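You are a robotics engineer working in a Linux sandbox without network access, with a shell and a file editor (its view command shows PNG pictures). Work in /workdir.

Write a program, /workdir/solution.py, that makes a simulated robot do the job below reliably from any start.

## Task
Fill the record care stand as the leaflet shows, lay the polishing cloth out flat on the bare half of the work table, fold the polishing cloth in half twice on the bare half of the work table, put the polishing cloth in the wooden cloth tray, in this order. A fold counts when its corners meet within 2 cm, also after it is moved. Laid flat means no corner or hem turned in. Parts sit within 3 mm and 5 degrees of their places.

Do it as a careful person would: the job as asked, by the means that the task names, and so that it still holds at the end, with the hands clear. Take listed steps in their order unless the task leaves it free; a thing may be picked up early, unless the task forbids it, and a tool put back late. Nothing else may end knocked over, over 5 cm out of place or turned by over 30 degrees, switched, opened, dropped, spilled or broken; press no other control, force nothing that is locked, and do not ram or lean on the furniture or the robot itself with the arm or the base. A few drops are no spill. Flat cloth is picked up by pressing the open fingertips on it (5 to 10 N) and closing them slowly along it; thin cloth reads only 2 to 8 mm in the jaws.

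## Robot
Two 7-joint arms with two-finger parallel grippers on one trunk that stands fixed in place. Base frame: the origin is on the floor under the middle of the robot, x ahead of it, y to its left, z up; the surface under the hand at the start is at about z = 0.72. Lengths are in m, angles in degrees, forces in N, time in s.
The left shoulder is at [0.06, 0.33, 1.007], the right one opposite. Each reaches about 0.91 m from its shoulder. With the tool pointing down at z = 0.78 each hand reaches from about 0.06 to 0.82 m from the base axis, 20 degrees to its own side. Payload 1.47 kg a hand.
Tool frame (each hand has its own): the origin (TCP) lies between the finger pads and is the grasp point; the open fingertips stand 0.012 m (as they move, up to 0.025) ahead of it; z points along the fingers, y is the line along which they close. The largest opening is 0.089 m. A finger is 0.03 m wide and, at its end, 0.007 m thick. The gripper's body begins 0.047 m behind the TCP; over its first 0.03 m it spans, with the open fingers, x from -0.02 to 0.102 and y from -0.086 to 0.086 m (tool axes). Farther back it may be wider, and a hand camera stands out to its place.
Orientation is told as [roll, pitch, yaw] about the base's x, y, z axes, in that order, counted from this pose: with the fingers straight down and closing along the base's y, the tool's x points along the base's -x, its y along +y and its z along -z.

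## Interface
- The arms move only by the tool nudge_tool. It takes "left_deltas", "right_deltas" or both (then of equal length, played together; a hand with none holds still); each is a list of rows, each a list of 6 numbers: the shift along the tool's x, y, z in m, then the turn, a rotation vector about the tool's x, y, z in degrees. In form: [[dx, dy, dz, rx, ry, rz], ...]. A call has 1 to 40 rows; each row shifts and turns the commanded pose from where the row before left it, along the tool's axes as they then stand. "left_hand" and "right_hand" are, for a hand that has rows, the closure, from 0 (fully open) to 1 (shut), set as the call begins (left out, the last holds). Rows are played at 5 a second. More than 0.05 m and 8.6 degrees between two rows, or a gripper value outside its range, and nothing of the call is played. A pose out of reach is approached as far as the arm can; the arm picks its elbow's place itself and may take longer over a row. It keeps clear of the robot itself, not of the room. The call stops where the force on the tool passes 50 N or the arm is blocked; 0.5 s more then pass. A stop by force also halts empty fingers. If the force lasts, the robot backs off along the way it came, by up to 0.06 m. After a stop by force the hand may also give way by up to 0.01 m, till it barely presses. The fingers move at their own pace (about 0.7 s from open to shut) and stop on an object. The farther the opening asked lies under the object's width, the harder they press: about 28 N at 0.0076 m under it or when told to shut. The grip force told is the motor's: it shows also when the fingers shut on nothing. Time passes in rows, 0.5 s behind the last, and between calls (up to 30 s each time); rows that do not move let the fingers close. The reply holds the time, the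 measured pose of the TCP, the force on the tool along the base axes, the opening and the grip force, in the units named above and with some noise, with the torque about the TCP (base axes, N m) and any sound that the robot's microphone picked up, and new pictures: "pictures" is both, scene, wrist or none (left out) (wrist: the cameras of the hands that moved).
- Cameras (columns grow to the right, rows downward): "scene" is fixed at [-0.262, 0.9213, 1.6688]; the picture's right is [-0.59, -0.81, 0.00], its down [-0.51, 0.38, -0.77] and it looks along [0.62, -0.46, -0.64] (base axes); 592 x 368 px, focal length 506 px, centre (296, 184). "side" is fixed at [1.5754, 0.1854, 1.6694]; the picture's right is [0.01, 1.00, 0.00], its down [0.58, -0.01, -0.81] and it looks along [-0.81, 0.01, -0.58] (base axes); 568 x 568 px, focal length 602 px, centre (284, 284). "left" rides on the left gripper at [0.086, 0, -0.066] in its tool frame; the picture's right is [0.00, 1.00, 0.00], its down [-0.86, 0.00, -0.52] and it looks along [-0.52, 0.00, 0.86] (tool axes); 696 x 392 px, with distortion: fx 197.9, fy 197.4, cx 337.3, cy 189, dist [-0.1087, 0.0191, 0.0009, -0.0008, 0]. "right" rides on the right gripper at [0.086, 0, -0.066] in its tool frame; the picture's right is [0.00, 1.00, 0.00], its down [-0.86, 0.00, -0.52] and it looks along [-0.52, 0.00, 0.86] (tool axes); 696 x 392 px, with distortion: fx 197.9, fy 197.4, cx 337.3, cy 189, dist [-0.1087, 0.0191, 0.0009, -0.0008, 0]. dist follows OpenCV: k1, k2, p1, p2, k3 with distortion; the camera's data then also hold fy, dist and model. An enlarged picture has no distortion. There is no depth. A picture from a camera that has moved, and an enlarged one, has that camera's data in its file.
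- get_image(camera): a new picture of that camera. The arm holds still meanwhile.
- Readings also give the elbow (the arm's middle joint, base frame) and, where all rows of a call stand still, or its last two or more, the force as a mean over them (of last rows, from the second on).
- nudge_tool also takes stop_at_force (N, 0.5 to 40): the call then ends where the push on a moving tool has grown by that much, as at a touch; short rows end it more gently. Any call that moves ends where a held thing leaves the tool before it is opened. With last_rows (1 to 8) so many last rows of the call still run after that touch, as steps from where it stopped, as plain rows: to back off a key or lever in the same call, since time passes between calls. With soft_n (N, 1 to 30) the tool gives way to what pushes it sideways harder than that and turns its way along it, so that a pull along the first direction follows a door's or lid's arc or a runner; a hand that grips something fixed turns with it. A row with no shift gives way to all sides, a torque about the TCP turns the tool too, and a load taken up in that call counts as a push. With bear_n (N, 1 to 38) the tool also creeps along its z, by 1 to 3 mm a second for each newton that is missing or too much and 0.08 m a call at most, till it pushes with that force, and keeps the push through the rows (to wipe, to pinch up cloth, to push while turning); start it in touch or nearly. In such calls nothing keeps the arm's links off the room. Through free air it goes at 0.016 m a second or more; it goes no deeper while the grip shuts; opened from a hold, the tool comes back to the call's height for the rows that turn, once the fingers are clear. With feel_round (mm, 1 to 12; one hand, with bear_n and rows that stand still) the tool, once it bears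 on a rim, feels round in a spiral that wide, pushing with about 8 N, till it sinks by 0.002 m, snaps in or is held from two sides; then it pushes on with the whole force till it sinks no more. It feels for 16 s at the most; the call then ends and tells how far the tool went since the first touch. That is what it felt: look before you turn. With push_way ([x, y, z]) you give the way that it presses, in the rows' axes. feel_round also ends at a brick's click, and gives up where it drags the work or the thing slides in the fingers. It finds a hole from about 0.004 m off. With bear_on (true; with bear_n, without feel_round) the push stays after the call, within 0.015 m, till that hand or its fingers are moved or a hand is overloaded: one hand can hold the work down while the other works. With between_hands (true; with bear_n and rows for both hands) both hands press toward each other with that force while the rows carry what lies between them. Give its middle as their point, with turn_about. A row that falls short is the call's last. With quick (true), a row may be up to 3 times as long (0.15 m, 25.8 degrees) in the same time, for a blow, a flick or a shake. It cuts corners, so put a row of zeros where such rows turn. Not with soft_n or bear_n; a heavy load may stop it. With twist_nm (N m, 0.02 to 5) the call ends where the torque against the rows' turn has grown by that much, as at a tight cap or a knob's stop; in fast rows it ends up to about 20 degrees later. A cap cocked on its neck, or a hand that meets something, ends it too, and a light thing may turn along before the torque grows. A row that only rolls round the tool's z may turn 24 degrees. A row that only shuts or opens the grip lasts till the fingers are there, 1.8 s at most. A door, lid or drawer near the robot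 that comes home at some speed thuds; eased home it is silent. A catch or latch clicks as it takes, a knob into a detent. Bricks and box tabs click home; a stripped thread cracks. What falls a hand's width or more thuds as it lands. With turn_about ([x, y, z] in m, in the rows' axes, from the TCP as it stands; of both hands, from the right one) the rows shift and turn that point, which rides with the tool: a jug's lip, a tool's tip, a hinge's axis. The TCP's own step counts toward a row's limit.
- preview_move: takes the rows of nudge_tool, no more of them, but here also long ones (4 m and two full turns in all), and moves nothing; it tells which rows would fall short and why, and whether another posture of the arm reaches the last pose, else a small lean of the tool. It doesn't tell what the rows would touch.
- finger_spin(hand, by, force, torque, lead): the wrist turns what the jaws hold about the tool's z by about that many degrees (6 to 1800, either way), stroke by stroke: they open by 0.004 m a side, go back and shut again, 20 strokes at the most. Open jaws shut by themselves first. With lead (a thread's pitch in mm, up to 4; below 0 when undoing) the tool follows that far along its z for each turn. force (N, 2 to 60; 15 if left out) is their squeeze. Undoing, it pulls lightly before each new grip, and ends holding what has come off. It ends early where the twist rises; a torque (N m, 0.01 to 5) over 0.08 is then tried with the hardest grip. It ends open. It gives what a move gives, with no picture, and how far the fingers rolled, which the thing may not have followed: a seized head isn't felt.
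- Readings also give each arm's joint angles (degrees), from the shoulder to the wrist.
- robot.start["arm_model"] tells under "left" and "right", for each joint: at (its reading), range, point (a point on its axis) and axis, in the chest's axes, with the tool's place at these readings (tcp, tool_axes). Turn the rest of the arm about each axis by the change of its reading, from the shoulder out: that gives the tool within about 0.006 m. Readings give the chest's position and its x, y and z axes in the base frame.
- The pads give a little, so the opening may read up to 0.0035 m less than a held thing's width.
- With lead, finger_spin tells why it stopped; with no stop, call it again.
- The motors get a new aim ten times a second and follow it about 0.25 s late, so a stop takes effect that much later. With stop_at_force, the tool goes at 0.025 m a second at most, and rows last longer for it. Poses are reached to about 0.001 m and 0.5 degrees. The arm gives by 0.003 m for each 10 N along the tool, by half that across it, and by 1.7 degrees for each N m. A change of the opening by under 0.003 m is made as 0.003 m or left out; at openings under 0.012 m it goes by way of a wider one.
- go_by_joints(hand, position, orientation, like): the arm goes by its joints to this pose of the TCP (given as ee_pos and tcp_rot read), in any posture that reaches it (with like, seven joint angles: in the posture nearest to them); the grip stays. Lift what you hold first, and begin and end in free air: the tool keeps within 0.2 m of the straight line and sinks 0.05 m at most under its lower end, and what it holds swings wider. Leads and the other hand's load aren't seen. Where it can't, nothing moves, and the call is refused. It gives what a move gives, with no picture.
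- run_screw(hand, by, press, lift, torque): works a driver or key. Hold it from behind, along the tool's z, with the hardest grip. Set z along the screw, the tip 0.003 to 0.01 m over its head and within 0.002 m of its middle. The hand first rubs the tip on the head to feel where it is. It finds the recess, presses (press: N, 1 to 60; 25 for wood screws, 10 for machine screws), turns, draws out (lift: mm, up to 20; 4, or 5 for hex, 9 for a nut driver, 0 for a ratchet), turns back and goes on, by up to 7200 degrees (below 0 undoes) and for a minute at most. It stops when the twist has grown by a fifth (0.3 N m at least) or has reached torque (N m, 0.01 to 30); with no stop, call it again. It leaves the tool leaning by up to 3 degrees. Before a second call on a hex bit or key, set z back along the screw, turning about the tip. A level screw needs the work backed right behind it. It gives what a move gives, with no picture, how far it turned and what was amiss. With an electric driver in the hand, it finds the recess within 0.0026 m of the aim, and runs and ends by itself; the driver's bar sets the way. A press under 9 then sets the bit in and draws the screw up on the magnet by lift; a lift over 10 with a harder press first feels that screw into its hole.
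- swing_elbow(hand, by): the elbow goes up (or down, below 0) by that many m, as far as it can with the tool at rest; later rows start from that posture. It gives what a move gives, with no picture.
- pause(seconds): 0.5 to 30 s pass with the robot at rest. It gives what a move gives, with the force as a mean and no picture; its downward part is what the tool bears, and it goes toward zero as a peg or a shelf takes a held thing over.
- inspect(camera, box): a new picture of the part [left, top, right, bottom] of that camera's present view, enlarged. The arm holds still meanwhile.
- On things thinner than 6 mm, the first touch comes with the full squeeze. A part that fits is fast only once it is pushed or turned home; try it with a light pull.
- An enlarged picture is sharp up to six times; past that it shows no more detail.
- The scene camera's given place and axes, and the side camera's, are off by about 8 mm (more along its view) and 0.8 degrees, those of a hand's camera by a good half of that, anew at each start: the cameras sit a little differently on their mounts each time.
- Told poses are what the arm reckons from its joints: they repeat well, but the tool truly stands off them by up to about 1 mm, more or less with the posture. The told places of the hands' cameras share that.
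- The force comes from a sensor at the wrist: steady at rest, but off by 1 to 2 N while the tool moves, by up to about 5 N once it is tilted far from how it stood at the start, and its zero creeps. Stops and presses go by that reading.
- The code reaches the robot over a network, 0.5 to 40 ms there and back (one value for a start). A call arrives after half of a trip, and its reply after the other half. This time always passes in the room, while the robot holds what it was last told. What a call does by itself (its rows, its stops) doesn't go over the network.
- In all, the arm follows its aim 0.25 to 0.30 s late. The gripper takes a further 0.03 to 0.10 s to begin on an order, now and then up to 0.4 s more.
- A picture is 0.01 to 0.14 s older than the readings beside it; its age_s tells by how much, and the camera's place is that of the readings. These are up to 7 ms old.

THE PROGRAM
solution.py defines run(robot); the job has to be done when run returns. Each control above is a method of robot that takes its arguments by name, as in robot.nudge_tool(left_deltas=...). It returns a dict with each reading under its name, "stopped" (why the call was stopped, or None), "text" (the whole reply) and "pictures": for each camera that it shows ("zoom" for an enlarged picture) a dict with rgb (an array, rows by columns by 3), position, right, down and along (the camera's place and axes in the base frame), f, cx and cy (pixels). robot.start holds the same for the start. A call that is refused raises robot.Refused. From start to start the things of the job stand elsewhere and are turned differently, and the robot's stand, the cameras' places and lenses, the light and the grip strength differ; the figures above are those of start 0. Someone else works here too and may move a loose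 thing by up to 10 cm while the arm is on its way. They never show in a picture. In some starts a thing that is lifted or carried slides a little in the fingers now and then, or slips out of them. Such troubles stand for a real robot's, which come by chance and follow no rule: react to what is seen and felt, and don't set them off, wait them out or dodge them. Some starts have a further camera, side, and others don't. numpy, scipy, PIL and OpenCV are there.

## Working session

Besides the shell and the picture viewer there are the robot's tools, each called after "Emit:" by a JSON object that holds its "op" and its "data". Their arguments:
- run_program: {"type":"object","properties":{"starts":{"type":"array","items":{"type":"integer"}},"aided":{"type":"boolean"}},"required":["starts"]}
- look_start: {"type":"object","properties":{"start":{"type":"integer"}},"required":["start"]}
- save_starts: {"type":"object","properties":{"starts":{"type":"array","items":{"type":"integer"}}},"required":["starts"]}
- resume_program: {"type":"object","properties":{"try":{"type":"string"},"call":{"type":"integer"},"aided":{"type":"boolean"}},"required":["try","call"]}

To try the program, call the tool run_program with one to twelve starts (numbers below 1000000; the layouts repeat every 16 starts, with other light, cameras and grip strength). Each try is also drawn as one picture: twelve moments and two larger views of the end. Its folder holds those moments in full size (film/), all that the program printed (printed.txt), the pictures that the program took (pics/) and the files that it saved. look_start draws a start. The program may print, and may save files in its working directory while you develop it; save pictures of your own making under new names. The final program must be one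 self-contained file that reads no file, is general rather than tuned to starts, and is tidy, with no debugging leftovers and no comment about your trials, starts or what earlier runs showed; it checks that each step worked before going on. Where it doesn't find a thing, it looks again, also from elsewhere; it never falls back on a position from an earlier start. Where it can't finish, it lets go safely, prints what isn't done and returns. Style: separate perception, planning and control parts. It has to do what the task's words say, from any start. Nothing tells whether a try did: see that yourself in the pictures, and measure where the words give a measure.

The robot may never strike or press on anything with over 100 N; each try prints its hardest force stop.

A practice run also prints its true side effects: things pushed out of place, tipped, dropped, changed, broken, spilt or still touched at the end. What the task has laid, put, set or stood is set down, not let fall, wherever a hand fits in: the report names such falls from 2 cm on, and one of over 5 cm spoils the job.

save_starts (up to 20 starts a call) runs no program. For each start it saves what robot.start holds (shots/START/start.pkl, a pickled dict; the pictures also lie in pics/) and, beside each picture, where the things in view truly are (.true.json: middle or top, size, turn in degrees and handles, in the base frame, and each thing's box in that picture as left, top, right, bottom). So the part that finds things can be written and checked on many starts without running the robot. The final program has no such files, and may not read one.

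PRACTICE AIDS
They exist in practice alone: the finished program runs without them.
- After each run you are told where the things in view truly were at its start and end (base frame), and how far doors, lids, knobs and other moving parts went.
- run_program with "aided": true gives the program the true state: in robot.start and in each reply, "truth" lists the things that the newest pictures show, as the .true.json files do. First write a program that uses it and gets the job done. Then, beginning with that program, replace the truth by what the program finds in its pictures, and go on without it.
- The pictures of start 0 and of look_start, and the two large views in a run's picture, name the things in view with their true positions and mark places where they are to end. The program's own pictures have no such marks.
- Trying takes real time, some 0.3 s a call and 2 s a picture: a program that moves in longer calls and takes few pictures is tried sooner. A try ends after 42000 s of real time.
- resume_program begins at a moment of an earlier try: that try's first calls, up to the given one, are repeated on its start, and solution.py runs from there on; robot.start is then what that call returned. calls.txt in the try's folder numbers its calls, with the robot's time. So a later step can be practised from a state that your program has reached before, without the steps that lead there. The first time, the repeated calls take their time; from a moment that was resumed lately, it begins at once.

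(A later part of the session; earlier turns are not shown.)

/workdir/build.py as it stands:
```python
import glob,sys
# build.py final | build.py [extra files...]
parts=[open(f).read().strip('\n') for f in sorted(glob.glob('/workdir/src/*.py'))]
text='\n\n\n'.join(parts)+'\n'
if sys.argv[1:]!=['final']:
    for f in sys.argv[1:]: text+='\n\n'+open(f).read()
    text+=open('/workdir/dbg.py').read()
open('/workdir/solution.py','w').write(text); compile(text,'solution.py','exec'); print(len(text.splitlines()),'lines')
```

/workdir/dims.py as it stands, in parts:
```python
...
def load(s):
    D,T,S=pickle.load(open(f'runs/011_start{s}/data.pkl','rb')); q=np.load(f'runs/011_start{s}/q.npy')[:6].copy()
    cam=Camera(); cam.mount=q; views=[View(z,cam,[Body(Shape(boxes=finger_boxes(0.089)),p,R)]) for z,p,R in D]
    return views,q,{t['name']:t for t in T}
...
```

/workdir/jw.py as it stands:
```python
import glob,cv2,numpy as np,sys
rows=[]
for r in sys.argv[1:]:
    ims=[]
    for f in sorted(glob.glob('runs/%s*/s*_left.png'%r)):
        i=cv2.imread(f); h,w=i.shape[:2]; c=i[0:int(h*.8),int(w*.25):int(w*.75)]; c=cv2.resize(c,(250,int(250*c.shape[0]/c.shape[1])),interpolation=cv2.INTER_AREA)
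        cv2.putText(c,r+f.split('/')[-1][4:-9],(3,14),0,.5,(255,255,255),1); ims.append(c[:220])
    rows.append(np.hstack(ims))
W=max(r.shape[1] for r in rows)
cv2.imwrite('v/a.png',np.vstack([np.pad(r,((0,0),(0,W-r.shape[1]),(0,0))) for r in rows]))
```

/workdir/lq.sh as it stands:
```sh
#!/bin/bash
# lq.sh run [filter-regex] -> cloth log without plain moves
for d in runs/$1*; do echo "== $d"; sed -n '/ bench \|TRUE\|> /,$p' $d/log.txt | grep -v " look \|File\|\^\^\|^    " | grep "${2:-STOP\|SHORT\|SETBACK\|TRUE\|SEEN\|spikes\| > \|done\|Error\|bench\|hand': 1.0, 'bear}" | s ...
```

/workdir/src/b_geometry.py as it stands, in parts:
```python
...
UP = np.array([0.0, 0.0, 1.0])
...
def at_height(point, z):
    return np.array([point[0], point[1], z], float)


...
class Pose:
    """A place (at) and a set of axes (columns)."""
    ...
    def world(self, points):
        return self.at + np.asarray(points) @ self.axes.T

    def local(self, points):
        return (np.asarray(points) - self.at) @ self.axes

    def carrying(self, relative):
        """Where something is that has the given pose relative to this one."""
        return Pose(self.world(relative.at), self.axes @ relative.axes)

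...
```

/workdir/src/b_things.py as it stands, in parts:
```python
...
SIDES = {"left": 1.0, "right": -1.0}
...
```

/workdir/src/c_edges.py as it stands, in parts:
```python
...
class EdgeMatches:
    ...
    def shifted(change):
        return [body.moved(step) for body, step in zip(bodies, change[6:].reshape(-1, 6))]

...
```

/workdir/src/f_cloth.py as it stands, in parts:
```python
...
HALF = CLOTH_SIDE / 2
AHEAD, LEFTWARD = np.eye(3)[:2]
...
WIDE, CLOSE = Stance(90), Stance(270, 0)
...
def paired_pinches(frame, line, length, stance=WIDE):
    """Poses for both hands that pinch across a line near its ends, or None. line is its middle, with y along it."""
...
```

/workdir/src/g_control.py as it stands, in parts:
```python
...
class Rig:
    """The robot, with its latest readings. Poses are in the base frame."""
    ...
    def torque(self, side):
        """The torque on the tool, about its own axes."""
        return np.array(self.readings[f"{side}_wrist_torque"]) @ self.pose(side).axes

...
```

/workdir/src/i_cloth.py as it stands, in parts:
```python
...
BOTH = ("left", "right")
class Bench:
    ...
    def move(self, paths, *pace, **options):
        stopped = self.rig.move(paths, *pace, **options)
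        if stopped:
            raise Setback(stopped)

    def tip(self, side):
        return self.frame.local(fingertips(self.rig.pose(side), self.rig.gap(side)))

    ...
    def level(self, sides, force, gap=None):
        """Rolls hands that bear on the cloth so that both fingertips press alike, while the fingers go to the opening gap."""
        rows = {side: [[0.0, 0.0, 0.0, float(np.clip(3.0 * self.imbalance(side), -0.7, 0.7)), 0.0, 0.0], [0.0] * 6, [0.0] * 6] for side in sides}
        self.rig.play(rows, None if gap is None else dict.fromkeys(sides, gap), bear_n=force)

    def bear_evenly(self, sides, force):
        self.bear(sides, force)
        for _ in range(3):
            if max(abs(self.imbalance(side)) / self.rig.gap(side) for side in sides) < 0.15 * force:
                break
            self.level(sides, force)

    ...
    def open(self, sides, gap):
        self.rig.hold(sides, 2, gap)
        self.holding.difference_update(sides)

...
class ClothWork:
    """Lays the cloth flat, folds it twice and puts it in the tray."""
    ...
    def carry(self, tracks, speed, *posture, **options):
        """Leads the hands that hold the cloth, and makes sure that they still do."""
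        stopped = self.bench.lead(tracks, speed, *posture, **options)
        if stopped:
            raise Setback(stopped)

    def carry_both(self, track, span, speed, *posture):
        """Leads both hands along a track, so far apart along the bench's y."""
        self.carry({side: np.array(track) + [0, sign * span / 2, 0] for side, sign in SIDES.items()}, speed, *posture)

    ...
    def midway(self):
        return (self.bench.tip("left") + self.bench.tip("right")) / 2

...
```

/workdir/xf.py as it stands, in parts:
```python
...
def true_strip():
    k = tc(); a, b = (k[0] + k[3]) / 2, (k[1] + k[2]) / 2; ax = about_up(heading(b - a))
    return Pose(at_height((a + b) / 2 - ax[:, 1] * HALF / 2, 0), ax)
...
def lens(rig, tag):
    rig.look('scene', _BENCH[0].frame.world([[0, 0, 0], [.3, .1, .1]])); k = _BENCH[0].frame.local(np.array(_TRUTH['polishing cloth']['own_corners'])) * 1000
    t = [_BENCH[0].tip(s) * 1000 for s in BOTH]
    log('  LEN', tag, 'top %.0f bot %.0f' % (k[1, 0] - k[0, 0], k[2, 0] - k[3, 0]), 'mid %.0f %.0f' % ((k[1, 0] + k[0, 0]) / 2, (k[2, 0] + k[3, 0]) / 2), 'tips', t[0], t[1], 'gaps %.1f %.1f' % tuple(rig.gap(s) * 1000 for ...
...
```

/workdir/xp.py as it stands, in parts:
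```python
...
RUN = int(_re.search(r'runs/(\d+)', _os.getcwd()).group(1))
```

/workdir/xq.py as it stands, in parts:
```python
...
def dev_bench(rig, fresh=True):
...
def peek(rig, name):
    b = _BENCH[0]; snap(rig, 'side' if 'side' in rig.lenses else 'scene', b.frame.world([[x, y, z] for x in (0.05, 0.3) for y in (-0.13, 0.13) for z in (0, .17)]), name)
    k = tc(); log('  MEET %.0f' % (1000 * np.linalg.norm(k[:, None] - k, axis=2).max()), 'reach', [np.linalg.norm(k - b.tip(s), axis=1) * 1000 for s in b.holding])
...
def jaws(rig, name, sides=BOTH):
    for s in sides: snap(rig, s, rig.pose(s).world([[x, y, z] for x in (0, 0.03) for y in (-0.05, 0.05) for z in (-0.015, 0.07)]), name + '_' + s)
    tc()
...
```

Emit:
{"op": "resume_program", "data": {"try": "061_start8", "call": 113, "aided": true}}

```text
start 8: the program ran to its end; ended at 274 s after 32 calls; force stops 0; side effects: none; picture: runs/073_start8/film.png
truly, at the start (base frame, m): record wash bottle middle [0.53, 0.565, 0.8], turned -90.0 degrees; stylus fluid vial middle [0.45, 0.385, 0.78], turned -90.0 degrees; record weight middle [0.525, 0.48, 0.766], turned -90.0 degrees; single adaptor middle [0.448, 0.446, 0.754], turned -90.0 degrees; velvet record brush middle [0.447, 0.546, 0.763], turned -86.0 degrees; bubble level middle [0.52, 0.395, 0.757], turned -90.0 degrees; polishing cloth middle [0.554, 0.185, 0.742], its own corners [[0.574, 0.163, 0.721], [0.636, 0.118, 0.725], [0.55, 0.224, 0.721], [0.448, 0.206, 0.721]], 21% lying open; bare half of the work table top [0.65, 0.41, 0.72], turned -90.0 degrees; tray top [0.509, -0.18, 0.725], turned -92.0 degrees; wooden cloth tray middle [0.509, -0.18, 0.731], turned -92.0 degrees; cream care board middle [0.565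, 0.48, 0.734], turned -90.0 degrees
truly, at the end (base frame, m): record wash bottle middle [0.53, 0.565, 0.8], turned -90.0 degrees; stylus fluid vial middle [0.45, 0.385, 0.78], turned -90.0 degrees; record weight middle [0.525, 0.48, 0.766], turned -90.0 degrees; single adaptor middle [0.448, 0.446, 0.754], turned -90.0 degrees; velvet record brush middle [0.447, 0.546, 0.763], turned -86.0 degrees; bubble level middle [0.52, 0.395, 0.757], turned -90.0 degrees; polishing cloth middle [0.479, 0.131, 0.724], its own corners [[0.41, 0.205, 0.73], [0.409, 0.202, 0.724], [0.381, 0.182, 0.721], [0.408, 0.206, 0.726]], 26% lying open; bare half of the work table top [0.65, 0.41, 0.72], turned -90.0 degrees; tray top [0.509, -0.18, 0.725], turned -92.0 degrees; wooden cloth tray middle [0.509, -0.18, 0.731], turned -92.0 degrees; cream care board middle [0.565, 0.48, 0.734], turned -90.0 degrees; record care stand middle [0.65, 0.48, 0.76], turned -90.0 degrees; leaflet middle [0.884, 0.372, 0.853], turned -76.0 degrees; badge press plunger middle [0.92, -0.09, 0.857], slid to -0.0 (shut 0.0, open 0.031); badge die slide middle [0.909, -0.09, 0.742], slid to 0.0 (shut 0.0, open 0.1); pin badge middle [0.748, -0.259, 0.727], turned -97.0 degrees
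truly, parts that move: badge die slide slides from 0 (shut) to 100 (open) mm: 0 at the start, 0 to 0 on the way, 0 at the end; badge press plunger slides from 0 (shut) to 31 (open) mm: -0 at the start, -0 to -0 on the way, -0 at the end
```

Emit:
{"op": "resume_program", "data": {"try": "061_start8", "call": 113, "aided": true}}

```text
start 8: the program ran to its end; ended at 271 s after 30 calls; force stops 0; side effects: none; picture: runs/074_start8/film.png
truly, at the start (base frame, m): record wash bottle middle [0.53, 0.565, 0.8], turned -90.0 degrees; stylus fluid vial middle [0.45, 0.385, 0.78], turned -90.0 degrees; record weight middle [0.525, 0.48, 0.766], turned -90.0 degrees; single adaptor middle [0.448, 0.446, 0.754], turned -90.0 degrees; velvet record brush middle [0.447, 0.546, 0.763], turned -86.0 degrees; bubble level middle [0.52, 0.395, 0.757], turned -90.0 degrees; polishing cloth middle [0.554, 0.185, 0.742], its own corners [[0.574, 0.163, 0.721], [0.636, 0.118, 0.725], [0.55, 0.224, 0.721], [0.448, 0.206, 0.721]], 21% lying open; bare half of the work table top [0.65, 0.41, 0.72], turned -90.0 degrees; tray top [0.509, -0.18, 0.725], turned -92.0 degrees; wooden cloth tray middle [0.509, -0.18, 0.731], turned -92.0 degrees; cream care board middle [0.565, 0.48, 0.734], turned -90.0 degrees
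truly, at the end (base frame, m): record wash bottle middle [0.53, 0.565, 0.8], turned -90.0 degrees; stylus fluid vial middle [0.45, 0.385, 0.78], turned -90.0 degrees; record weight middle [0.525, 0.48, 0.766], turned -90.0 degrees; single adaptor middle [0.448, 0.446, 0.754], turned -90.0 degrees; velvet record brush middle [0.447, 0.546, 0.763], turned -86.0 degrees; bubble level middle [0.52, 0.395, 0.757], turned -90.0 degrees; polishing cloth middle [0.49, 0.138, 0.724], its own corners [[0.439, 0.223, 0.724], [0.435, 0.216, 0.721], [0.412, 0.212, 0.721], [0.421, 0.213, 0.728]], 27% lying open; bare half of the work table top [0.65, 0.41, 0.72], turned -90.0 degrees; tray top [0.509, -0.18, 0.725], turned -92.0 degrees; wooden cloth tray middle [0.509, -0.18, 0.731], turned -92.0 degrees; cream care board middle [0.565, 0.48, 0.734], turned -90.0 degrees; record care stand middle [0.65, 0.48, 0.76], turned -90.0 degrees; leaflet middle [0.884, 0.372, 0.853], turned -76.0 degrees; badge press plunger middle [0.92, -0.09, 0.857], slid to -0.0 (shut 0.0, open 0.031); badge die slide middle [0.909, -0.09, 0.742], slid to 0.0 (shut 0.0, open 0.1); pin badge middle [0.748, -0.259, 0.727], turned -97.0 degrees
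truly, parts that move: badge die slide slides from 0 (shut) to 100 (open) mm: 0 at the start, 0 to 0 on the way, 0 at the end; badge press plunger slides from 0 (shut) to 31 (open) mm: -0 at the start, -0 to -0 on the way, -0 at the end
```

Emit:
{"op": "resume_program", "data": {"try": "061_start8", "call": 113, "aided": true}}

```text
start 8: the program ran to its end; ended at 273 s after 31 calls; force stops 0; side effects: none; picture: runs/075_start8/film.png
truly, at the start (base frame, m): record wash bottle middle [0.53, 0.565, 0.8], turned -90.0 degrees; stylus fluid vial middle [0.45, 0.385, 0.78], turned -90.0 degrees; record weight middle [0.525, 0.48, 0.766], turned -90.0 degrees; single adaptor middle [0.448, 0.446, 0.754], turned -90.0 degrees; velvet record brush middle [0.447, 0.546, 0.763], turned -86.0 degrees; bubble level middle [0.52, 0.395, 0.757], turned -90.0 degrees; polishing cloth middle [0.554, 0.185, 0.742], its own corners [[0.574, 0.163, 0.721], [0.636, 0.118, 0.725], [0.55, 0.224, 0.721], [0.448, 0.206, 0.721]], 21% lying open; bare half of the work table top [0.65, 0.41, 0.72], turned -90.0 degrees; tray top [0.509, -0.18, 0.725], turned -92.0 degrees; wooden cloth tray middle [0.509, -0.18, 0.731], turned -92.0 degrees; cream care board middle [0.565, 0.48, 0.734], turned -90.0 degrees
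truly, at the end (base frame, m): record wash bottle middle [0.53, 0.565, 0.8], turned -90.0 degrees; stylus fluid vial middle [0.45, 0.385, 0.78], turned -90.0 degrees; record weight middle [0.525, 0.48, 0.766], turned -90.0 degrees; single adaptor middle [0.448, 0.446, 0.754], turned -90.0 degrees; velvet record brush middle [0.447, 0.546, 0.763], turned -86.0 degrees; bubble level middle [0.52, 0.395, 0.757], turned -90.0 degrees; polishing cloth middle [0.515, 0.121, 0.724], its own corners [[0.426, 0.181, 0.728], [0.429, 0.165, 0.721], [0.429, 0.171, 0.722], [0.424, 0.181, 0.724]], 26% lying open; bare half of the work table top [0.65, 0.41, 0.72], turned -90.0 degrees; tray top [0.509, -0.18, 0.725], turned -92.0 degrees; wooden cloth tray middle [0.509, -0.18, 0.731], turned -92.0 degrees; cream care board middle [0.565, 0.48, 0.734], turned -90.0 degrees; record care stand middle [0.65, 0.48, 0.76], turned -90.0 degrees; leaflet middle [0.884, 0.372, 0.853], turned -76.0 degrees; badge press plunger middle [0.92, -0.09, 0.857], slid to -0.0 (shut 0.0, open 0.031); badge die slide middle [0.909, -0.09, 0.742], slid to 0.0 (shut 0.0, open 0.1); pin badge middle [0.748, -0.259, 0.727], turned -97.0 degrees
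truly, parts that move: badge die slide slides from 0 (shut) to 100 (open) mm: 0 at the start, 0 to 0 on the way, 0 at the end; badge press plunger slides from 0 (shut) to 31 (open) mm: -0 at the start, -0 to -0 on the way, -0 at the end
```

```bash
cd /workdir; for r in 073 074 075; do ./lq.sh $r "MEET.*\|LEN\|STOP\|Error\|done\|SHORT" 170 | sed 's/tips.*gaps/gaps/'; ./lq.sh $r TRUE | tail -1; done; python jw.py 073 074 075
```

```text
== runs/073_start8
244.1 MEET 311 reach []
250.9 LEN bear top 309 bot 310 mid 177 178 gaps 80.8 80.4 imb 38 -10
253.2 LEN 0.06 top 289 bot 291 mid 179 180 gaps 60.1 60.8 imb -90 51
255.6 LEN 0.04 top 270 bot 272 mid 179 180 gaps 39.6 40.0 imb 16 3
258.4 LEN 0.02 top 247 bot 250 mid 178 180 gaps 18.1 19.6 imb -10 71
259.7 LEN shut top 241 bot 247 mid 179 180 gaps 3.2 4.1 imb -14 -5
263.7 MEET 45 reach [[183.4, 177 , 186.2, 183.7]), [125.8, 123.7, 154.7, 126.3])]
263.7 LEN hang top 15 bot 2 mid -47 -47 gaps 3.2 3.2 imb -31 31
267.8 MEET 36 reach [[183.7, 177.3, 184.8, 184.4]), [126.8, 121.9, 148.4, 126.9])]
274.1 MEET 38 reach []
274.1 done real 532
274.1 TRUE [[40, 58, 10], [39, 55, 4], [11, 35, 1], [38, 59, 6]] open 0.26 top 18 sides [ 4.6 6.8 34.5 36.5]
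== runs/074_start8
244.1 MEET 311 reach []
248.6 LEN bear top 309 bot 311 mid 178 178 gaps 80.8 81.6 imb 80 -42
250.9 LEN 0.06 top 291 bot 294 mid 179 180 gaps 61.2 58.8 imb 147 3
253.4 LEN 0.04 top 272 bot 274 mid 180 181 gaps 40.5 40.0 imb -52 52
255.8 LEN 0.02 top 251 bot 253 mid 179 180 gaps 19.6 16.8 imb -42 53
257.0 LEN shut top 247 bot 250 mid 179 180 gaps 3.2 7.6 imb -22 3
261.1 MEET 24 reach [[124.7, 125.3, 128.8, 126.3]), [185.5, 181.3, 186.8, 184 ])]
261.1 LEN hang top 22 bot 10 mid -42 -39 gaps 3.2 7.1 imb -20 -8
265.2 MEET 26 reach [[125.3, 102.4, 122.6, 124.3]), [184.2, 173 , 183.1, 183.6])]
271.1 MEET 29 reach []
271.1 done real 521
271.1 TRUE [[69, 76, 4], [65, 69, 1], [42, 65, 1], [51, 66, 8]] open 0.27 top 22 sides [21 8.6 23.3 11.4]
== runs/075_start8
244.1 MEET 311 reach []
249.8 LEN bear top 310 bot 311 mid 179 178 gaps 80.4 79.9 imb 20 -90
252.1 LEN 0.06 top 291 bot 293 mid 181 181 gaps 59.2 58.0 imb -12 -98
254.5 LEN 0.04 top 271 bot 272 mid 180 181 gaps 38.4 39.2 imb -33 123
256.9 LEN 0.02 top 252 bot 253 mid 180 180 gaps 19.2 20.0 imb 8 -29
258.8 LEN shut top 243 bot 247 mid 181 181 gaps 3.6 10.8 imb -22 32
262.8 MEET 26 reach [[124.5, 125.9, 127.5, 126.7]), [184.3, 171 , 178.7, 183.9])]
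262.8 LEN hang top 14 bot 8 mid -40 -38 gaps 3.6 10.8 imb -100 22
266.9 MEET 21 reach [[125.9, 121.9, 121.3, 126.7]), [184.1, 168.5, 172.7, 184.1])]
272.8 MEET 18 reach []
272.8 done real 516
272.8 TRUE [[56, 34, 8], [59, 18, 1], [59, 24, 2], [54, 34, 4]] open 0.26 top 32 sides [ 4.5 17.7 6.1 11.4]
```

View /workdir/v/a.png

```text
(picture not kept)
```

```bash
cd /workdir
cat >> xf.py <<'E'
def trial3(c, off, lifts, opening, force, finish=True):
    global CREASE_OPENING
    b, rig = c.bench, c.rig; m = true_strip().carrying(Pose([off, 0, 0]))
    CREASE_OPENING = opening; pl = paired_pinches(b.frame, m, HALF, CLOSE)['left']
    CREASE_OPENING = 0.046; pr = paired_pinches(b.frame, m, HALF, CLOSE)['right']
    b.move({'left': [pl.shifted(UP * 0.035), pl.shifted(UP * 0.02)], 'right': [pr.shifted(UP * 0.03), pr.shifted(UP * 0.004)]}, 0.07, {'left': 0.085, 'right': 0.046})
    b.free_torques = {s: rig.torque(s) for s in BOTH}; b.holding.update(BOTH); R, L = ['right'], ['left']
    b.bear_evenly(R, 10)
    for g in (0.04, 0.032, 0.022, 0): b.level(R, 10, g)
    lens(rig, 'right'); jaws(rig, 'right', L); at = b.tip('right') * AHEAD + b.frame.local(pr.at) * LEFTWARD
    for h in lifts:
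        c.carry({'right': [at + UP * h]}, 0.06, CLOSE); lens(rig, h); jaws(rig, 'h%.0f' % (h * 1000), L)
    if not finish: return
    b.move({'left': [pl.shifted(UP * 0.003 + (b.frame.world(at) - pr.at) * AHEAD)]}, 0.06, {'left': opening}); b.free_torques['left'] = rig.torque('left')
    b.bear_evenly(L, force); lens(rig, 'bear'); jaws(rig, 'bear', L)
    for i, g in enumerate(np.arange(opening - 0.01, 0.015, -0.01)):
        b.level(L, force, g)
        if i == 1: lens(rig, round(g, 3)); jaws(rig, 'g%.0f' % (g * 1000), L)
    b.level(L, force, 0.0); lens(rig, 'shut'); jaws(rig, 'shut', L)
    span, lane = c.span() - 0.001, c.midway() * LEFTWARD
    def go(track, speed): c.carry({s: np.array(track) + [0, k * span / 2, 0.0165 * (s == 'right')] for s, k in SIDES.items()}, speed, CLOSE)
    mid = at_height(c.midway(), 0)
    go([mid + UP * 0.06, mid + UP * 0.15, lane + [-0.04, 0, 0.15]], 0.15)
    c.peek('hang'); lens(rig, 'hang'); jaws(rig, 'hang', L)
    go(lane + [[-0.04, 0, 0.05], [0.0, 0, 0.025], [0.05, 0, 0.008], [0.15, 0, 0.004]], 0.12); c.peek('laid')
    b.open(BOTH, 0.018)
    c.carry_both([c.midway() + UP * 0.1], span, 0.15, CLOSE); c.peek('end'); jaws(rig, 'end', L)
E
cat > e1.py <<'E'
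def run(robot):
    rig = Rig(robot); b = dev_bench(rig, False)
    c = ClothWork(rig, b)
    c.peek('start')
    trial3(c, *{76: (0, (0.01, 0.02), 0.058, 6)}[RUN])
E
python build.py xp.py xq.py xf.py e1.py; ls runs | tail -2
```

```text
2135 lines
074_start8
075_start8
```

Emit:
{"op": "resume_program", "data": {"try": "061_start8", "call": 113, "aided": true}}

```text
start 8: the program ran to its end; ended at 286 s after 42 calls; force stops 0; side effects: none; picture: runs/076_start8/film.png
truly, at the start (base frame, m): record wash bottle middle [0.53, 0.565, 0.8], turned -90.0 degrees; stylus fluid vial middle [0.45, 0.385, 0.78], turned -90.0 degrees; record weight middle [0.525, 0.48, 0.766], turned -90.0 degrees; single adaptor middle [0.448, 0.446, 0.754], turned -90.0 degrees; velvet record brush middle [0.447, 0.546, 0.763], turned -86.0 degrees; bubble level middle [0.52, 0.395, 0.757], turned -90.0 degrees; polishing cloth middle [0.554, 0.185, 0.742], its own corners [[0.574, 0.163, 0.721], [0.636, 0.118, 0.725], [0.55, 0.224, 0.721], [0.448, 0.206, 0.721]], 21% lying open; bare half of the work table top [0.65, 0.41, 0.72], turned -90.0 degrees; tray top [0.509, -0.18, 0.725], turned -92.0 degrees; wooden cloth tray middle [0.509, -0.18, 0.731], turned -92.0 degrees; cream care board middle [0.565, 0.48, 0.734], turned -90.0 degrees
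truly, at the end (base frame, m): record wash bottle middle [0.53, 0.565, 0.8], turned -90.0 degrees; stylus fluid vial middle [0.45, 0.385, 0.78], turned -90.0 degrees; record weight middle [0.525, 0.48, 0.766], turned -90.0 degrees; single adaptor middle [0.448, 0.446, 0.754], turned -90.0 degrees; velvet record brush middle [0.447, 0.546, 0.763], turned -86.0 degrees; bubble level middle [0.52, 0.395, 0.757], turned -90.0 degrees; polishing cloth middle [0.466, 0.133, 0.722], its own corners [[0.397, 0.21, 0.727], [0.396, 0.208, 0.721], [0.396, 0.213, 0.721], [0.397, 0.211, 0.724]], 26% lying open; bare half of the work table top [0.65, 0.41, 0.72], turned -90.0 degrees; tray top [0.509, -0.18, 0.725], turned -92.0 degrees; wooden cloth tray middle [0.509, -0.18, 0.731], turned -92.0 degrees; cream care board middle [0.565, 0.48, 0.734], turned -90.0 degrees; record care stand middle [0.65, 0.48, 0.76], turned -90.0 degrees; leaflet middle [0.884, 0.372, 0.853], turned -76.0 degrees; pin badge middle [0.748, -0.259, 0.727], turned -97.0 degrees; badge press plunger middle [0.92, -0.09, 0.857], slid to -0.0 (shut 0.0, open 0.031); badge die slide middle [0.909, -0.09, 0.742], slid to 0.0 (shut 0.0, open 0.1)
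truly, parts that move: badge die slide slides from 0 (shut) to 100 (open) mm: 0 at the start, 0 to 0 on the way, 0 at the end; badge press plunger slides from 0 (shut) to 31 (open) mm: -0 at the start, -0 to -0 on the way, -0 at the end
```

```bash
cd /workdir; for r in 076; do ./lq.sh $r "MEET.*\|LEN\|STOP\|Error\|done\|SHORT" 170 | sed 's/tips.*gaps/gaps/'; ./lq.sh $r TRUE | tail -1; done; python jw.py 076
```

```text
== runs/076_start8
244.1 MEET 311 reach []
254.3 LEN right top 304 bot 306 mid 180 180 gaps 85.3 4.1 imb 0 -31
255.6 LEN 0.01 top 302 bot 303 mid 179 179 gaps 85.3 4.1 imb -31 22
257.4 LEN 0.02 top 299 bot 301 mid 180 180 gaps 85.3 4.1 imb -39 32
263.7 LEN bear top 298 bot 300 mid 181 181 gaps 58.8 4.1 imb 27 52
266.3 LEN 0.038 top 278 bot 280 mid 182 182 gaps 36.0 4.1 imb -52 22
274.6 LEN shut top 244 bot 247 mid 181 181 gaps 4.3 4.1 imb -42 52
278.7 MEET 16 reach [[125.8, 127.6, 129.5, 126.4]), [193.9, 192.5, 197.9, 194.5])]
278.7 LEN hang top 15 bot 9 mid -43 -42 gaps 4.1 4.1 imb -72 22
282.8 MEET 7 reach [[125.4, 126.7, 126.8, 126.3]), [188.4, 188 , 191.1, 189.3])]
286.1 MEET 7 reach []
286.1 done real 554
286.1 TRUE [[27, 63, 7], [26, 61, 1], [26, 66, 1], [27, 64, 4]] open 0.26 top 10 sides [3.2 6.4 5 3.7]
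```

View /workdir/v/a.png

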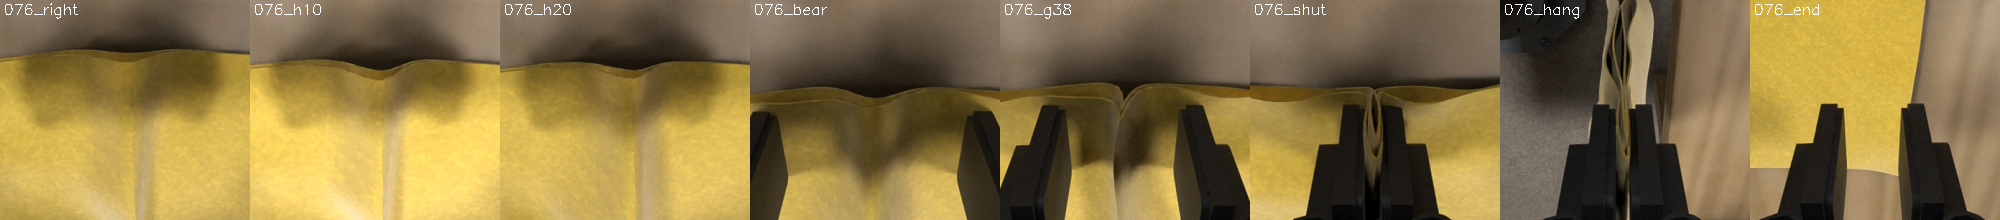

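```bash
cd /workdir; ls shots | head -20 | tr '\n' ' '; ls shots/0 shots/0/pics | head -20; python - <<'E'
import json,glob,numpy as np
for k in range(16):
    T={}
    for f in glob.glob('/workdir/shots/%d/**/*.true.json'%k,recursive=True):
        d=json.load(open(f)); d=d['things'] if isinstance(d,dict) else d
        T.update({x['name']:x for x in d})
    g=lambda n:np.array(T[n].get('centre') or T[n].get('top'))
    b,t=g('cream care board'),g('wooden cloth tray'); e=b[0]-0.195; l=b[1]-0.12; r=t[1]+0.1125+0.11*abs(np.sin(np.radians(T['wooden cloth tray']['yaw']+90)))
    yc=(l+r)/2; st=lambda s,x,y:np.hypot(np.hypot(x-0.06,y-s*0.33)-0.076,0.02)
    oth={n:(g(n)[:2]-[e,yc]).round(2).tolist() for n in T if n in('pin badge','badge press plunger','leaflet','polishing cloth')}
    print(k,'edge %.2f yc %.2f w %.2f'%(e,yc,l-r),'tray',(t[:2]-[e,yc]).round(2),'R fold1 %.3f L far %.3f R far %.3f'%(st(-1,e+.175,yc-.13),st(1,e+.27,yc+.13),st(-1,e+.27,yc-.13)),list(oth.values()))
print(list(T))
E
```

```text
0 1 10 11 12 13 14 15 2 3 4 5 6 7 8 9 shots/0:
pics
start.pkl

shots/0/pics:
000_left.json
000_left.png
000_left.true.json
000_right.json
000_right.png
000_right.true.json
000_scene.json
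000_scene.png
000_scene.true.json
000_side.json
000_side.png
000_side.true.json
0 edge 0.37 yc 0.18 w 0.46 tray [ 0.15 -0.36] R fold1 0.541 L far 0.505 R far 0.618 [[0.18, 0.05]]
1 edge 0.47 yc 0.04 w 0.44 tray [ 0.15 -0.34] R fold1 0.557 L far 0.623 R far 0.646 [[0.18, 0.04]]
2 edge 0.42 yc 0.09 w 0.45 tray [ 0.13 -0.34] R fold1 0.531 L far 0.565 R far 0.616 [[0.18, 0.05]]
3 edge 0.47 yc 0.13 w 0.47 tray [ 0.15 -0.35] R fold1 0.594 L far 0.608 R far 0.679 [[0.18, 0.06]]Traceback (most recent call last):
  File "<stdin>", line 8, in <module>
  File "<stdin>", line 7, in <lambda>
KeyError: 'wooden cloth tray'
```

```bash
cd /workdir && cat src/h_stand.py
```

```text
# ======================================================================================
# The job, step 1: filling the stand
# ======================================================================================

PARKED = {"left": ([0.40, 0.33, 1.05], 45), "right": ([0.40, -0.25, 1.05], -30)}
FIRST_LOOKS = (([0.34, 0.36, 1.13], 30), ([0.36, 0.55, 1.13], 15), ([0.36, 0.15, 1.13], 60), ([0.48, 0.40, 1.16], 90))
BOARD_LOOKS = (([-0.17, -0.13, 0.35], 30), ([-0.19, 0.14, 0.35], 20), ([0.0, 0.08, 0.34], 150), ([-0.03, -0.16, 0.33], 95))
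IN_HAND_SPREAD = np.array([0.003, 0.003, 0.003, 0.05, 0.05, 0.02])


@dataclass
class Load:
    """A part in the hand: its grasp, where it came from and its pose in the tool's frame. as_seen is that
    pose as a picture alone told it when the part was taken, and merit the evidence for it."""
    part: Part
    grasp: Grasp
    origin: Pose
    in_hand: Pose
    as_seen: Pose
    merit: float

    def tool_for(self, place):
        """The pose of the tool that has the part at a place."""
        return place.carrying(self.in_hand.inverse())


class StandWork:
    """Finds the board, the stand and the parts, and puts the parts in their places with the left hand."""

    side = "left"

    def __init__(self, rig):
        self.rig = rig
        self.board = self.stand = self.load = None
        self.loose = {}
        self.seated = set()

    # ---- what is where ----

    def other_parts(self, but=None):
        places = {**self.loose, **{part: self.seat(part) for part in self.seated}}
        return [body for part, body in places.items() if part is not but]

    def things(self, but=None):
        return [self.stand, *self.other_parts(but)]

    def obstacles(self, but=None):
        return [Body(LEAFLET, self.stand.at, self.stand.axes), *self.things(but)]

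    def seat(self, part):
        return Body(part.shape, self.stand.world([*part.seat, STAND_FLOOR]), self.stand.axes)

    def note(self, part, body):
        """Notes that a part was seen as body, or that its place isn't known (None)."""
        self.loose.pop(part, None)
        self.seated.discard(part)
        if body is None:
            return
        seat = self.seat(part)
        if apart(body.at, seat.at) < 0.003 and (part.is_round or abs(wrapped(body.yaw - seat.yaw, 180)) < 4):
            self.seated.add(part)
        else:
            self.loose[part] = body

    def floor_under(self, point):
        """The height of what is under a point: the stand's plate, the board or the table."""
        for body, level in ((self.stand, BOARD_Z + STAND_FLOOR), (self.board, BOARD_Z)):
            if body.distance(at_height(point, body.at[2] + 0.003)[None])[0] < 0:
                return level
        return TABLE_Z

    # ---- looking ----

    def look_at_board(self, offset, turn, half=0.16):
        """A view of the board from a camera place given in the board's frame."""
        middle, eye = at_height(self.board.at, BOARD_Z), self.board.world(offset)
        self.travel(look_pose(self.side, eye, middle, yaw_for(self.side, eye, turn)), WIDEST_GAP)
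        return self.rig.look(self.side, np.vstack([around(middle, half), around(self.board.world([0.085, 0.03, 0.11]), 0.06)]))

    def find_stand(self):
        """Finds the board, the stand and the parts, and with them how the hand's camera sits."""
        camera, enough = self.rig.cameras[self.side], 0.6 - 0.035 * len(self.seated)
        mount = camera.mount
        self.stand, self.loose, self.seated = None, {}, set()
        for eye, turn in FIRST_LOOKS:
            eye = np.array(eye)
            self.travel(look_pose(self.side, eye, np.array([0.6, eye[1], BOARD_Z]), yaw_for(self.side, eye, turn)), WIDEST_GAP)
            self.board = find_board(self.rig.look(self.side))
            if self.board is None:
                continue
            view = self.rig.look(self.side, around(at_height(self.board.at, BOARD_Z), 0.16))
            balance_colours(view, self.board)
            if sight_stand(view, self.board, 0.75 * enough) is None:
                continue
            views = [self.look_at_board(*look) for look in BOARD_LOOKS]
            found = settle_stand(views, self.board, enough)
            if found:
                self.board, self.stand = found
                self.search(PARTS, views)
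                return
            camera.mount = mount
        raise Unfinished("the record care stand wasn't found")

    def follow_stand(self, views):
        """Brings the stand's place up to date, with a new search if the views don't show it near the old one."""
        stand = locate(views, [self.stand], 0.004, self.other_parts(), 0.4)
        if stand is None:
            self.find_stand()
        else:
            self.stand = stand
        return stand is not None

    def search(self, parts, views):
        """Searches the views for some parts: in their places first, and then all round the board."""
        for part in parts:
            self.note(part, locate(views, [self.seat(part)], 0.002, self.things(part), 0.45))
        for part in parts:
            turns = [0] if part.is_round else range(-90, 90, 6)
            for level in (BOARD_Z, BOARD_Z + STAND_FLOOR, TABLE_Z):
                if part not in self.seated and part not in self.loose:
                    guesses = [Body(part.shape, at_height(self.board.at, level), about_up(self.stand.yaw + turn)) for turn in turns]
                    self.note(part, locate(views, guesses, 0.26, self.things(), 0.5, possible=lambda body: self.floor_under(body.at) == level))

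    def find_part(self, part):
        """Looks for a part from one side after another."""
        views = []
        for look in (*BOARD_LOOKS[::-1], ([-0.22, 0.0, 0.42], 25)):
            views.append(self.look_at_board(*look, half=0.22))
            if len(views) >= 2 and self.follow_stand(views[-2:]):
                self.search([part], views[-2:])
            if part in self.seated or part in self.loose:
                return
        raise Setback(f"the {part.name} isn't to be seen")

    def close_view(self, body):
        return self.rig.look(self.side, np.vstack([body.skin(0.02), body.skin(0.02) * 1.25 - body.middle * 0.25, around(body.at, 0.04)]))

    def recheck(self, part, body, reach):
        """Notes the part where a close look shows it near body, or else forgets it. Returns what was seen."""
        seen = locate([self.close_view(body)], [body], reach, self.things(part), 0.38)
        self.note(part, seen)
        return seen

    def seen_in_hand(self, view, body, others):
        """The held body's pose in the tool's frame as the view alone tells it, and the evidence for that."""
        body = fit(body, view, others, IN_HAND_SPREAD, (0.005, 0.004, 0.003, 0.002, 0.0015, 0.001, 0.001))
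        return self.rig.pose(self.side).relative(body), evidence(view, body, others)

    # ---- moving ----

    def travel(self, goal, gap=None):
        """Goes to goal over all that stands about; a load is carried low and slowly."""
        skin = hand_shape(max(self.rig.gap(self.side), gap or 0)).skin(0.015)
        obstacles = [TABLE]
        if self.stand is not None:
            obstacles += [self.board, *self.things(self.load and self.load.part)]
        if self.load:
            skin = np.vstack([skin, self.load.in_hand.world(self.load.part.shape.skin(0.008))])
        path = route(self.side, self.rig.pose(self.side), goal, skin, obstacles, 0.010 if self.load else 0.025)
        stopped = self.rig.move({self.side: path}, 0.12 if self.load else 0.2, None if gap is None else {self.side: gap})
        if stopped:
            raise Setback(stopped)

    def rise(self, height):
        self.rig.move({self.side: [self.rig.pose(self.side).shifted(UP * height)]}, 0.08)

    def is_holding(self):
        return self.load is not None and self.rig.gap(self.side) > 0.006 + max(self.load.grasp.width - 0.012, 0)

    # ---- handling a part ----

    def pick(self, part):
        """Takes a part, having made sure from close by that it is still there."""
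        for _ in range(3):
            body = self.loose[part]
            grasp = plan_grasp(self.side, part, body, self.seat(part), self.obstacles(part))
            if grasp is None:
                raise Setback(f"there is no room to take the {part.name}")
            rise = part.shape.height - grasp.pose.at[2] + 0.045
            self.travel(body.carrying(grasp.pose).shifted(UP * rise), grasp.opening)
            seen = self.recheck(part, body, 0.016)
            if seen is None:
                raise Setback(f"the {part.name} isn't where it was")
            if part in self.seated:
                raise Setback(f"the {part.name} sits in its place already")
            if apart(seen.at, body.at) < 0.005:
                break
        else:
            raise Setback(f"the {part.name} doesn't stay where it is seen")
        origin = Pose(seen.at, body.axes if part.is_round else seen.axes)
        goal = origin.carrying(grasp.pose)
        if self.rig.move({self.side: [goal.shifted(UP * (rise - 0.012)), goal]}, 0.05, stop_at_force=4):
            raise Setback(f"the fingers met something on the way to the {part.name}")
        self.rig.hold([self.side], 4, grasp.width - 0.012)
        if not -0.005 < self.rig.gap(self.side) - grasp.width < 0.003:
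            raise Setback(f"the {part.name} isn't between the fingers")
        view, others = self.close_view(seen), self.things(part)
        held = seen.put(origin)
        held = fit(held, view, others, LEVEL_SPREAD * [1, 1, 1, 1, 1, not part.is_round])
        in_hand = self.rig.pose(self.side).relative(held)
        self.load = Load(part, grasp, origin, in_hand, *self.seen_in_hand(view, held, others))
        self.note(part, None)

    def note_slide(self, view):
        """Brings the load's pose in the hand up to date if the view clearly shows that it has slid."""
        load, others = self.load, self.things()
        expected = self.seat(load.part).put(self.rig.pose(self.side).carrying(load.as_seen))
        unmoved = evidence(view, expected, others)
        seen, merit = self.seen_in_hand(view, expected, others)
        if unmoved < 0.6 * load.merit and merit > max(0.75 * load.merit, unmoved + 0.2):
            load.in_hand = seen.carrying(load.as_seen.relative(load.in_hand))
            load.as_seen = seen

    def aim(self):
        """Looks at the held part and at its place. Returns the tool's pose that has the part seated."""
        part = self.load.part
        held = self.seat(part).put(self.rig.pose(self.side).carrying(self.load.in_hand))
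        view = self.rig.look(self.side, np.vstack([held.skin(0.02), around(self.seat(part).at, 0.06)]))
        if not self.is_holding():
            raise Setback(f"the {part.name} has slipped out")
        self.note_slide(view)
        others = [held, *self.other_parts()]
        stand = fit(self.stand, view, others, searches=(0.003, 0.002, 0.0015, 0.001))
        if evidence(view, stand, others) < 0.35:
            raise Setback("the stand isn't where it was")
        self.stand = stand
        return self.load.tool_for(self.seat(part))

    def insert(self, goal):
        """Lowers the load into its place, feeling for it if it lands on the rim. Returns whether it is home."""
        def is_home():
            return self.rig.pose(self.side).at[2] < goal.at[2] + 0.0025

        above = goal.shifted(UP * (self.load.part.depth + 0.004))
        self.rig.move({self.side: [above]}, 0.04, rest=1)
        self.rig.settle(self.side, above)
        self.rig.move({self.side: [goal.shifted(UP * -0.003)]}, 0.012, rest=0, stop_at_force=3)
        if not is_home() and self.is_holding():
            down = [float(way) for way in -UP @ self.rig.pose(self.side).axes]
            self.rig.hold([self.side], 4, bear_n=6, feel_round=3, push_way=down)
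        return is_home()

    def let_go(self):
        load, self.load = self.load, None
        self.rig.hold([self.side], 3, max(load.grasp.release, self.rig.gap(self.side) + 0.006))
        self.rise(load.part.shape.height - load.grasp.pose.at[2] + 0.045)

    def put_in(self, part):
        self.pick(part)
        for _ in range(3):
            self.travel(self.load.tool_for(self.seat(part)).shifted(UP * (part.depth + 0.014)))
            if self.insert(self.aim()):
                self.let_go()
                self.recheck(part, self.seat(part), 0.002)
                return
        raise Setback(f"the {part.name} doesn't go into its place")

    def back_off(self):
        """After a setback: sets down what is held where it came from, and lifts the hand clear."""
        if self.is_holding():
            goal = self.load.tool_for(self.load.origin)
            try:
                self.travel(goal.shifted(UP * 0.02))
            except Setback:
                pass
        if self.is_holding():
            self.rig.move({self.side: [self.rig.pose(self.side).shifted(UP * -0.06)]}, 0.025, rest=0, stop_at_force=3)
            self.let_go()
        elif self.rig.pose(self.side).at[2] < 0.9:
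            self.rig.hold([self.side], 2, min(self.rig.gap(self.side) + 0.006, WIDEST_GAP))
            self.rise(0.06)
        self.load = None

    def fill(self):
        """Puts the parts in, in the leaflet's order, and checks at the end that they all sit."""
        self.find_stand()
        for _ in range(3):
            for part in PARTS:
                self.see_to(part)
            views = [self.look_at_board(*look) for look in BOARD_LOOKS[::3]]
            if self.follow_stand(views):
                self.search(PARTS, views)
            if len(self.seated) == len(PARTS):
                return
        raise Unfinished("not all parts stay in their places in the stand")

    def see_to(self, part):
        trouble = f"the {part.name} doesn't sit in its place"
        for _ in range(7):
            try:
                if part not in self.seated and part not in self.loose:
                    self.find_part(part)
                if part in self.seated:
                    return
                self.put_in(part)
            except Setback as setback:
                trouble = str(setback)
                self.back_off()
                self.note(part, None)
        raise Unfinished(trouble)
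```

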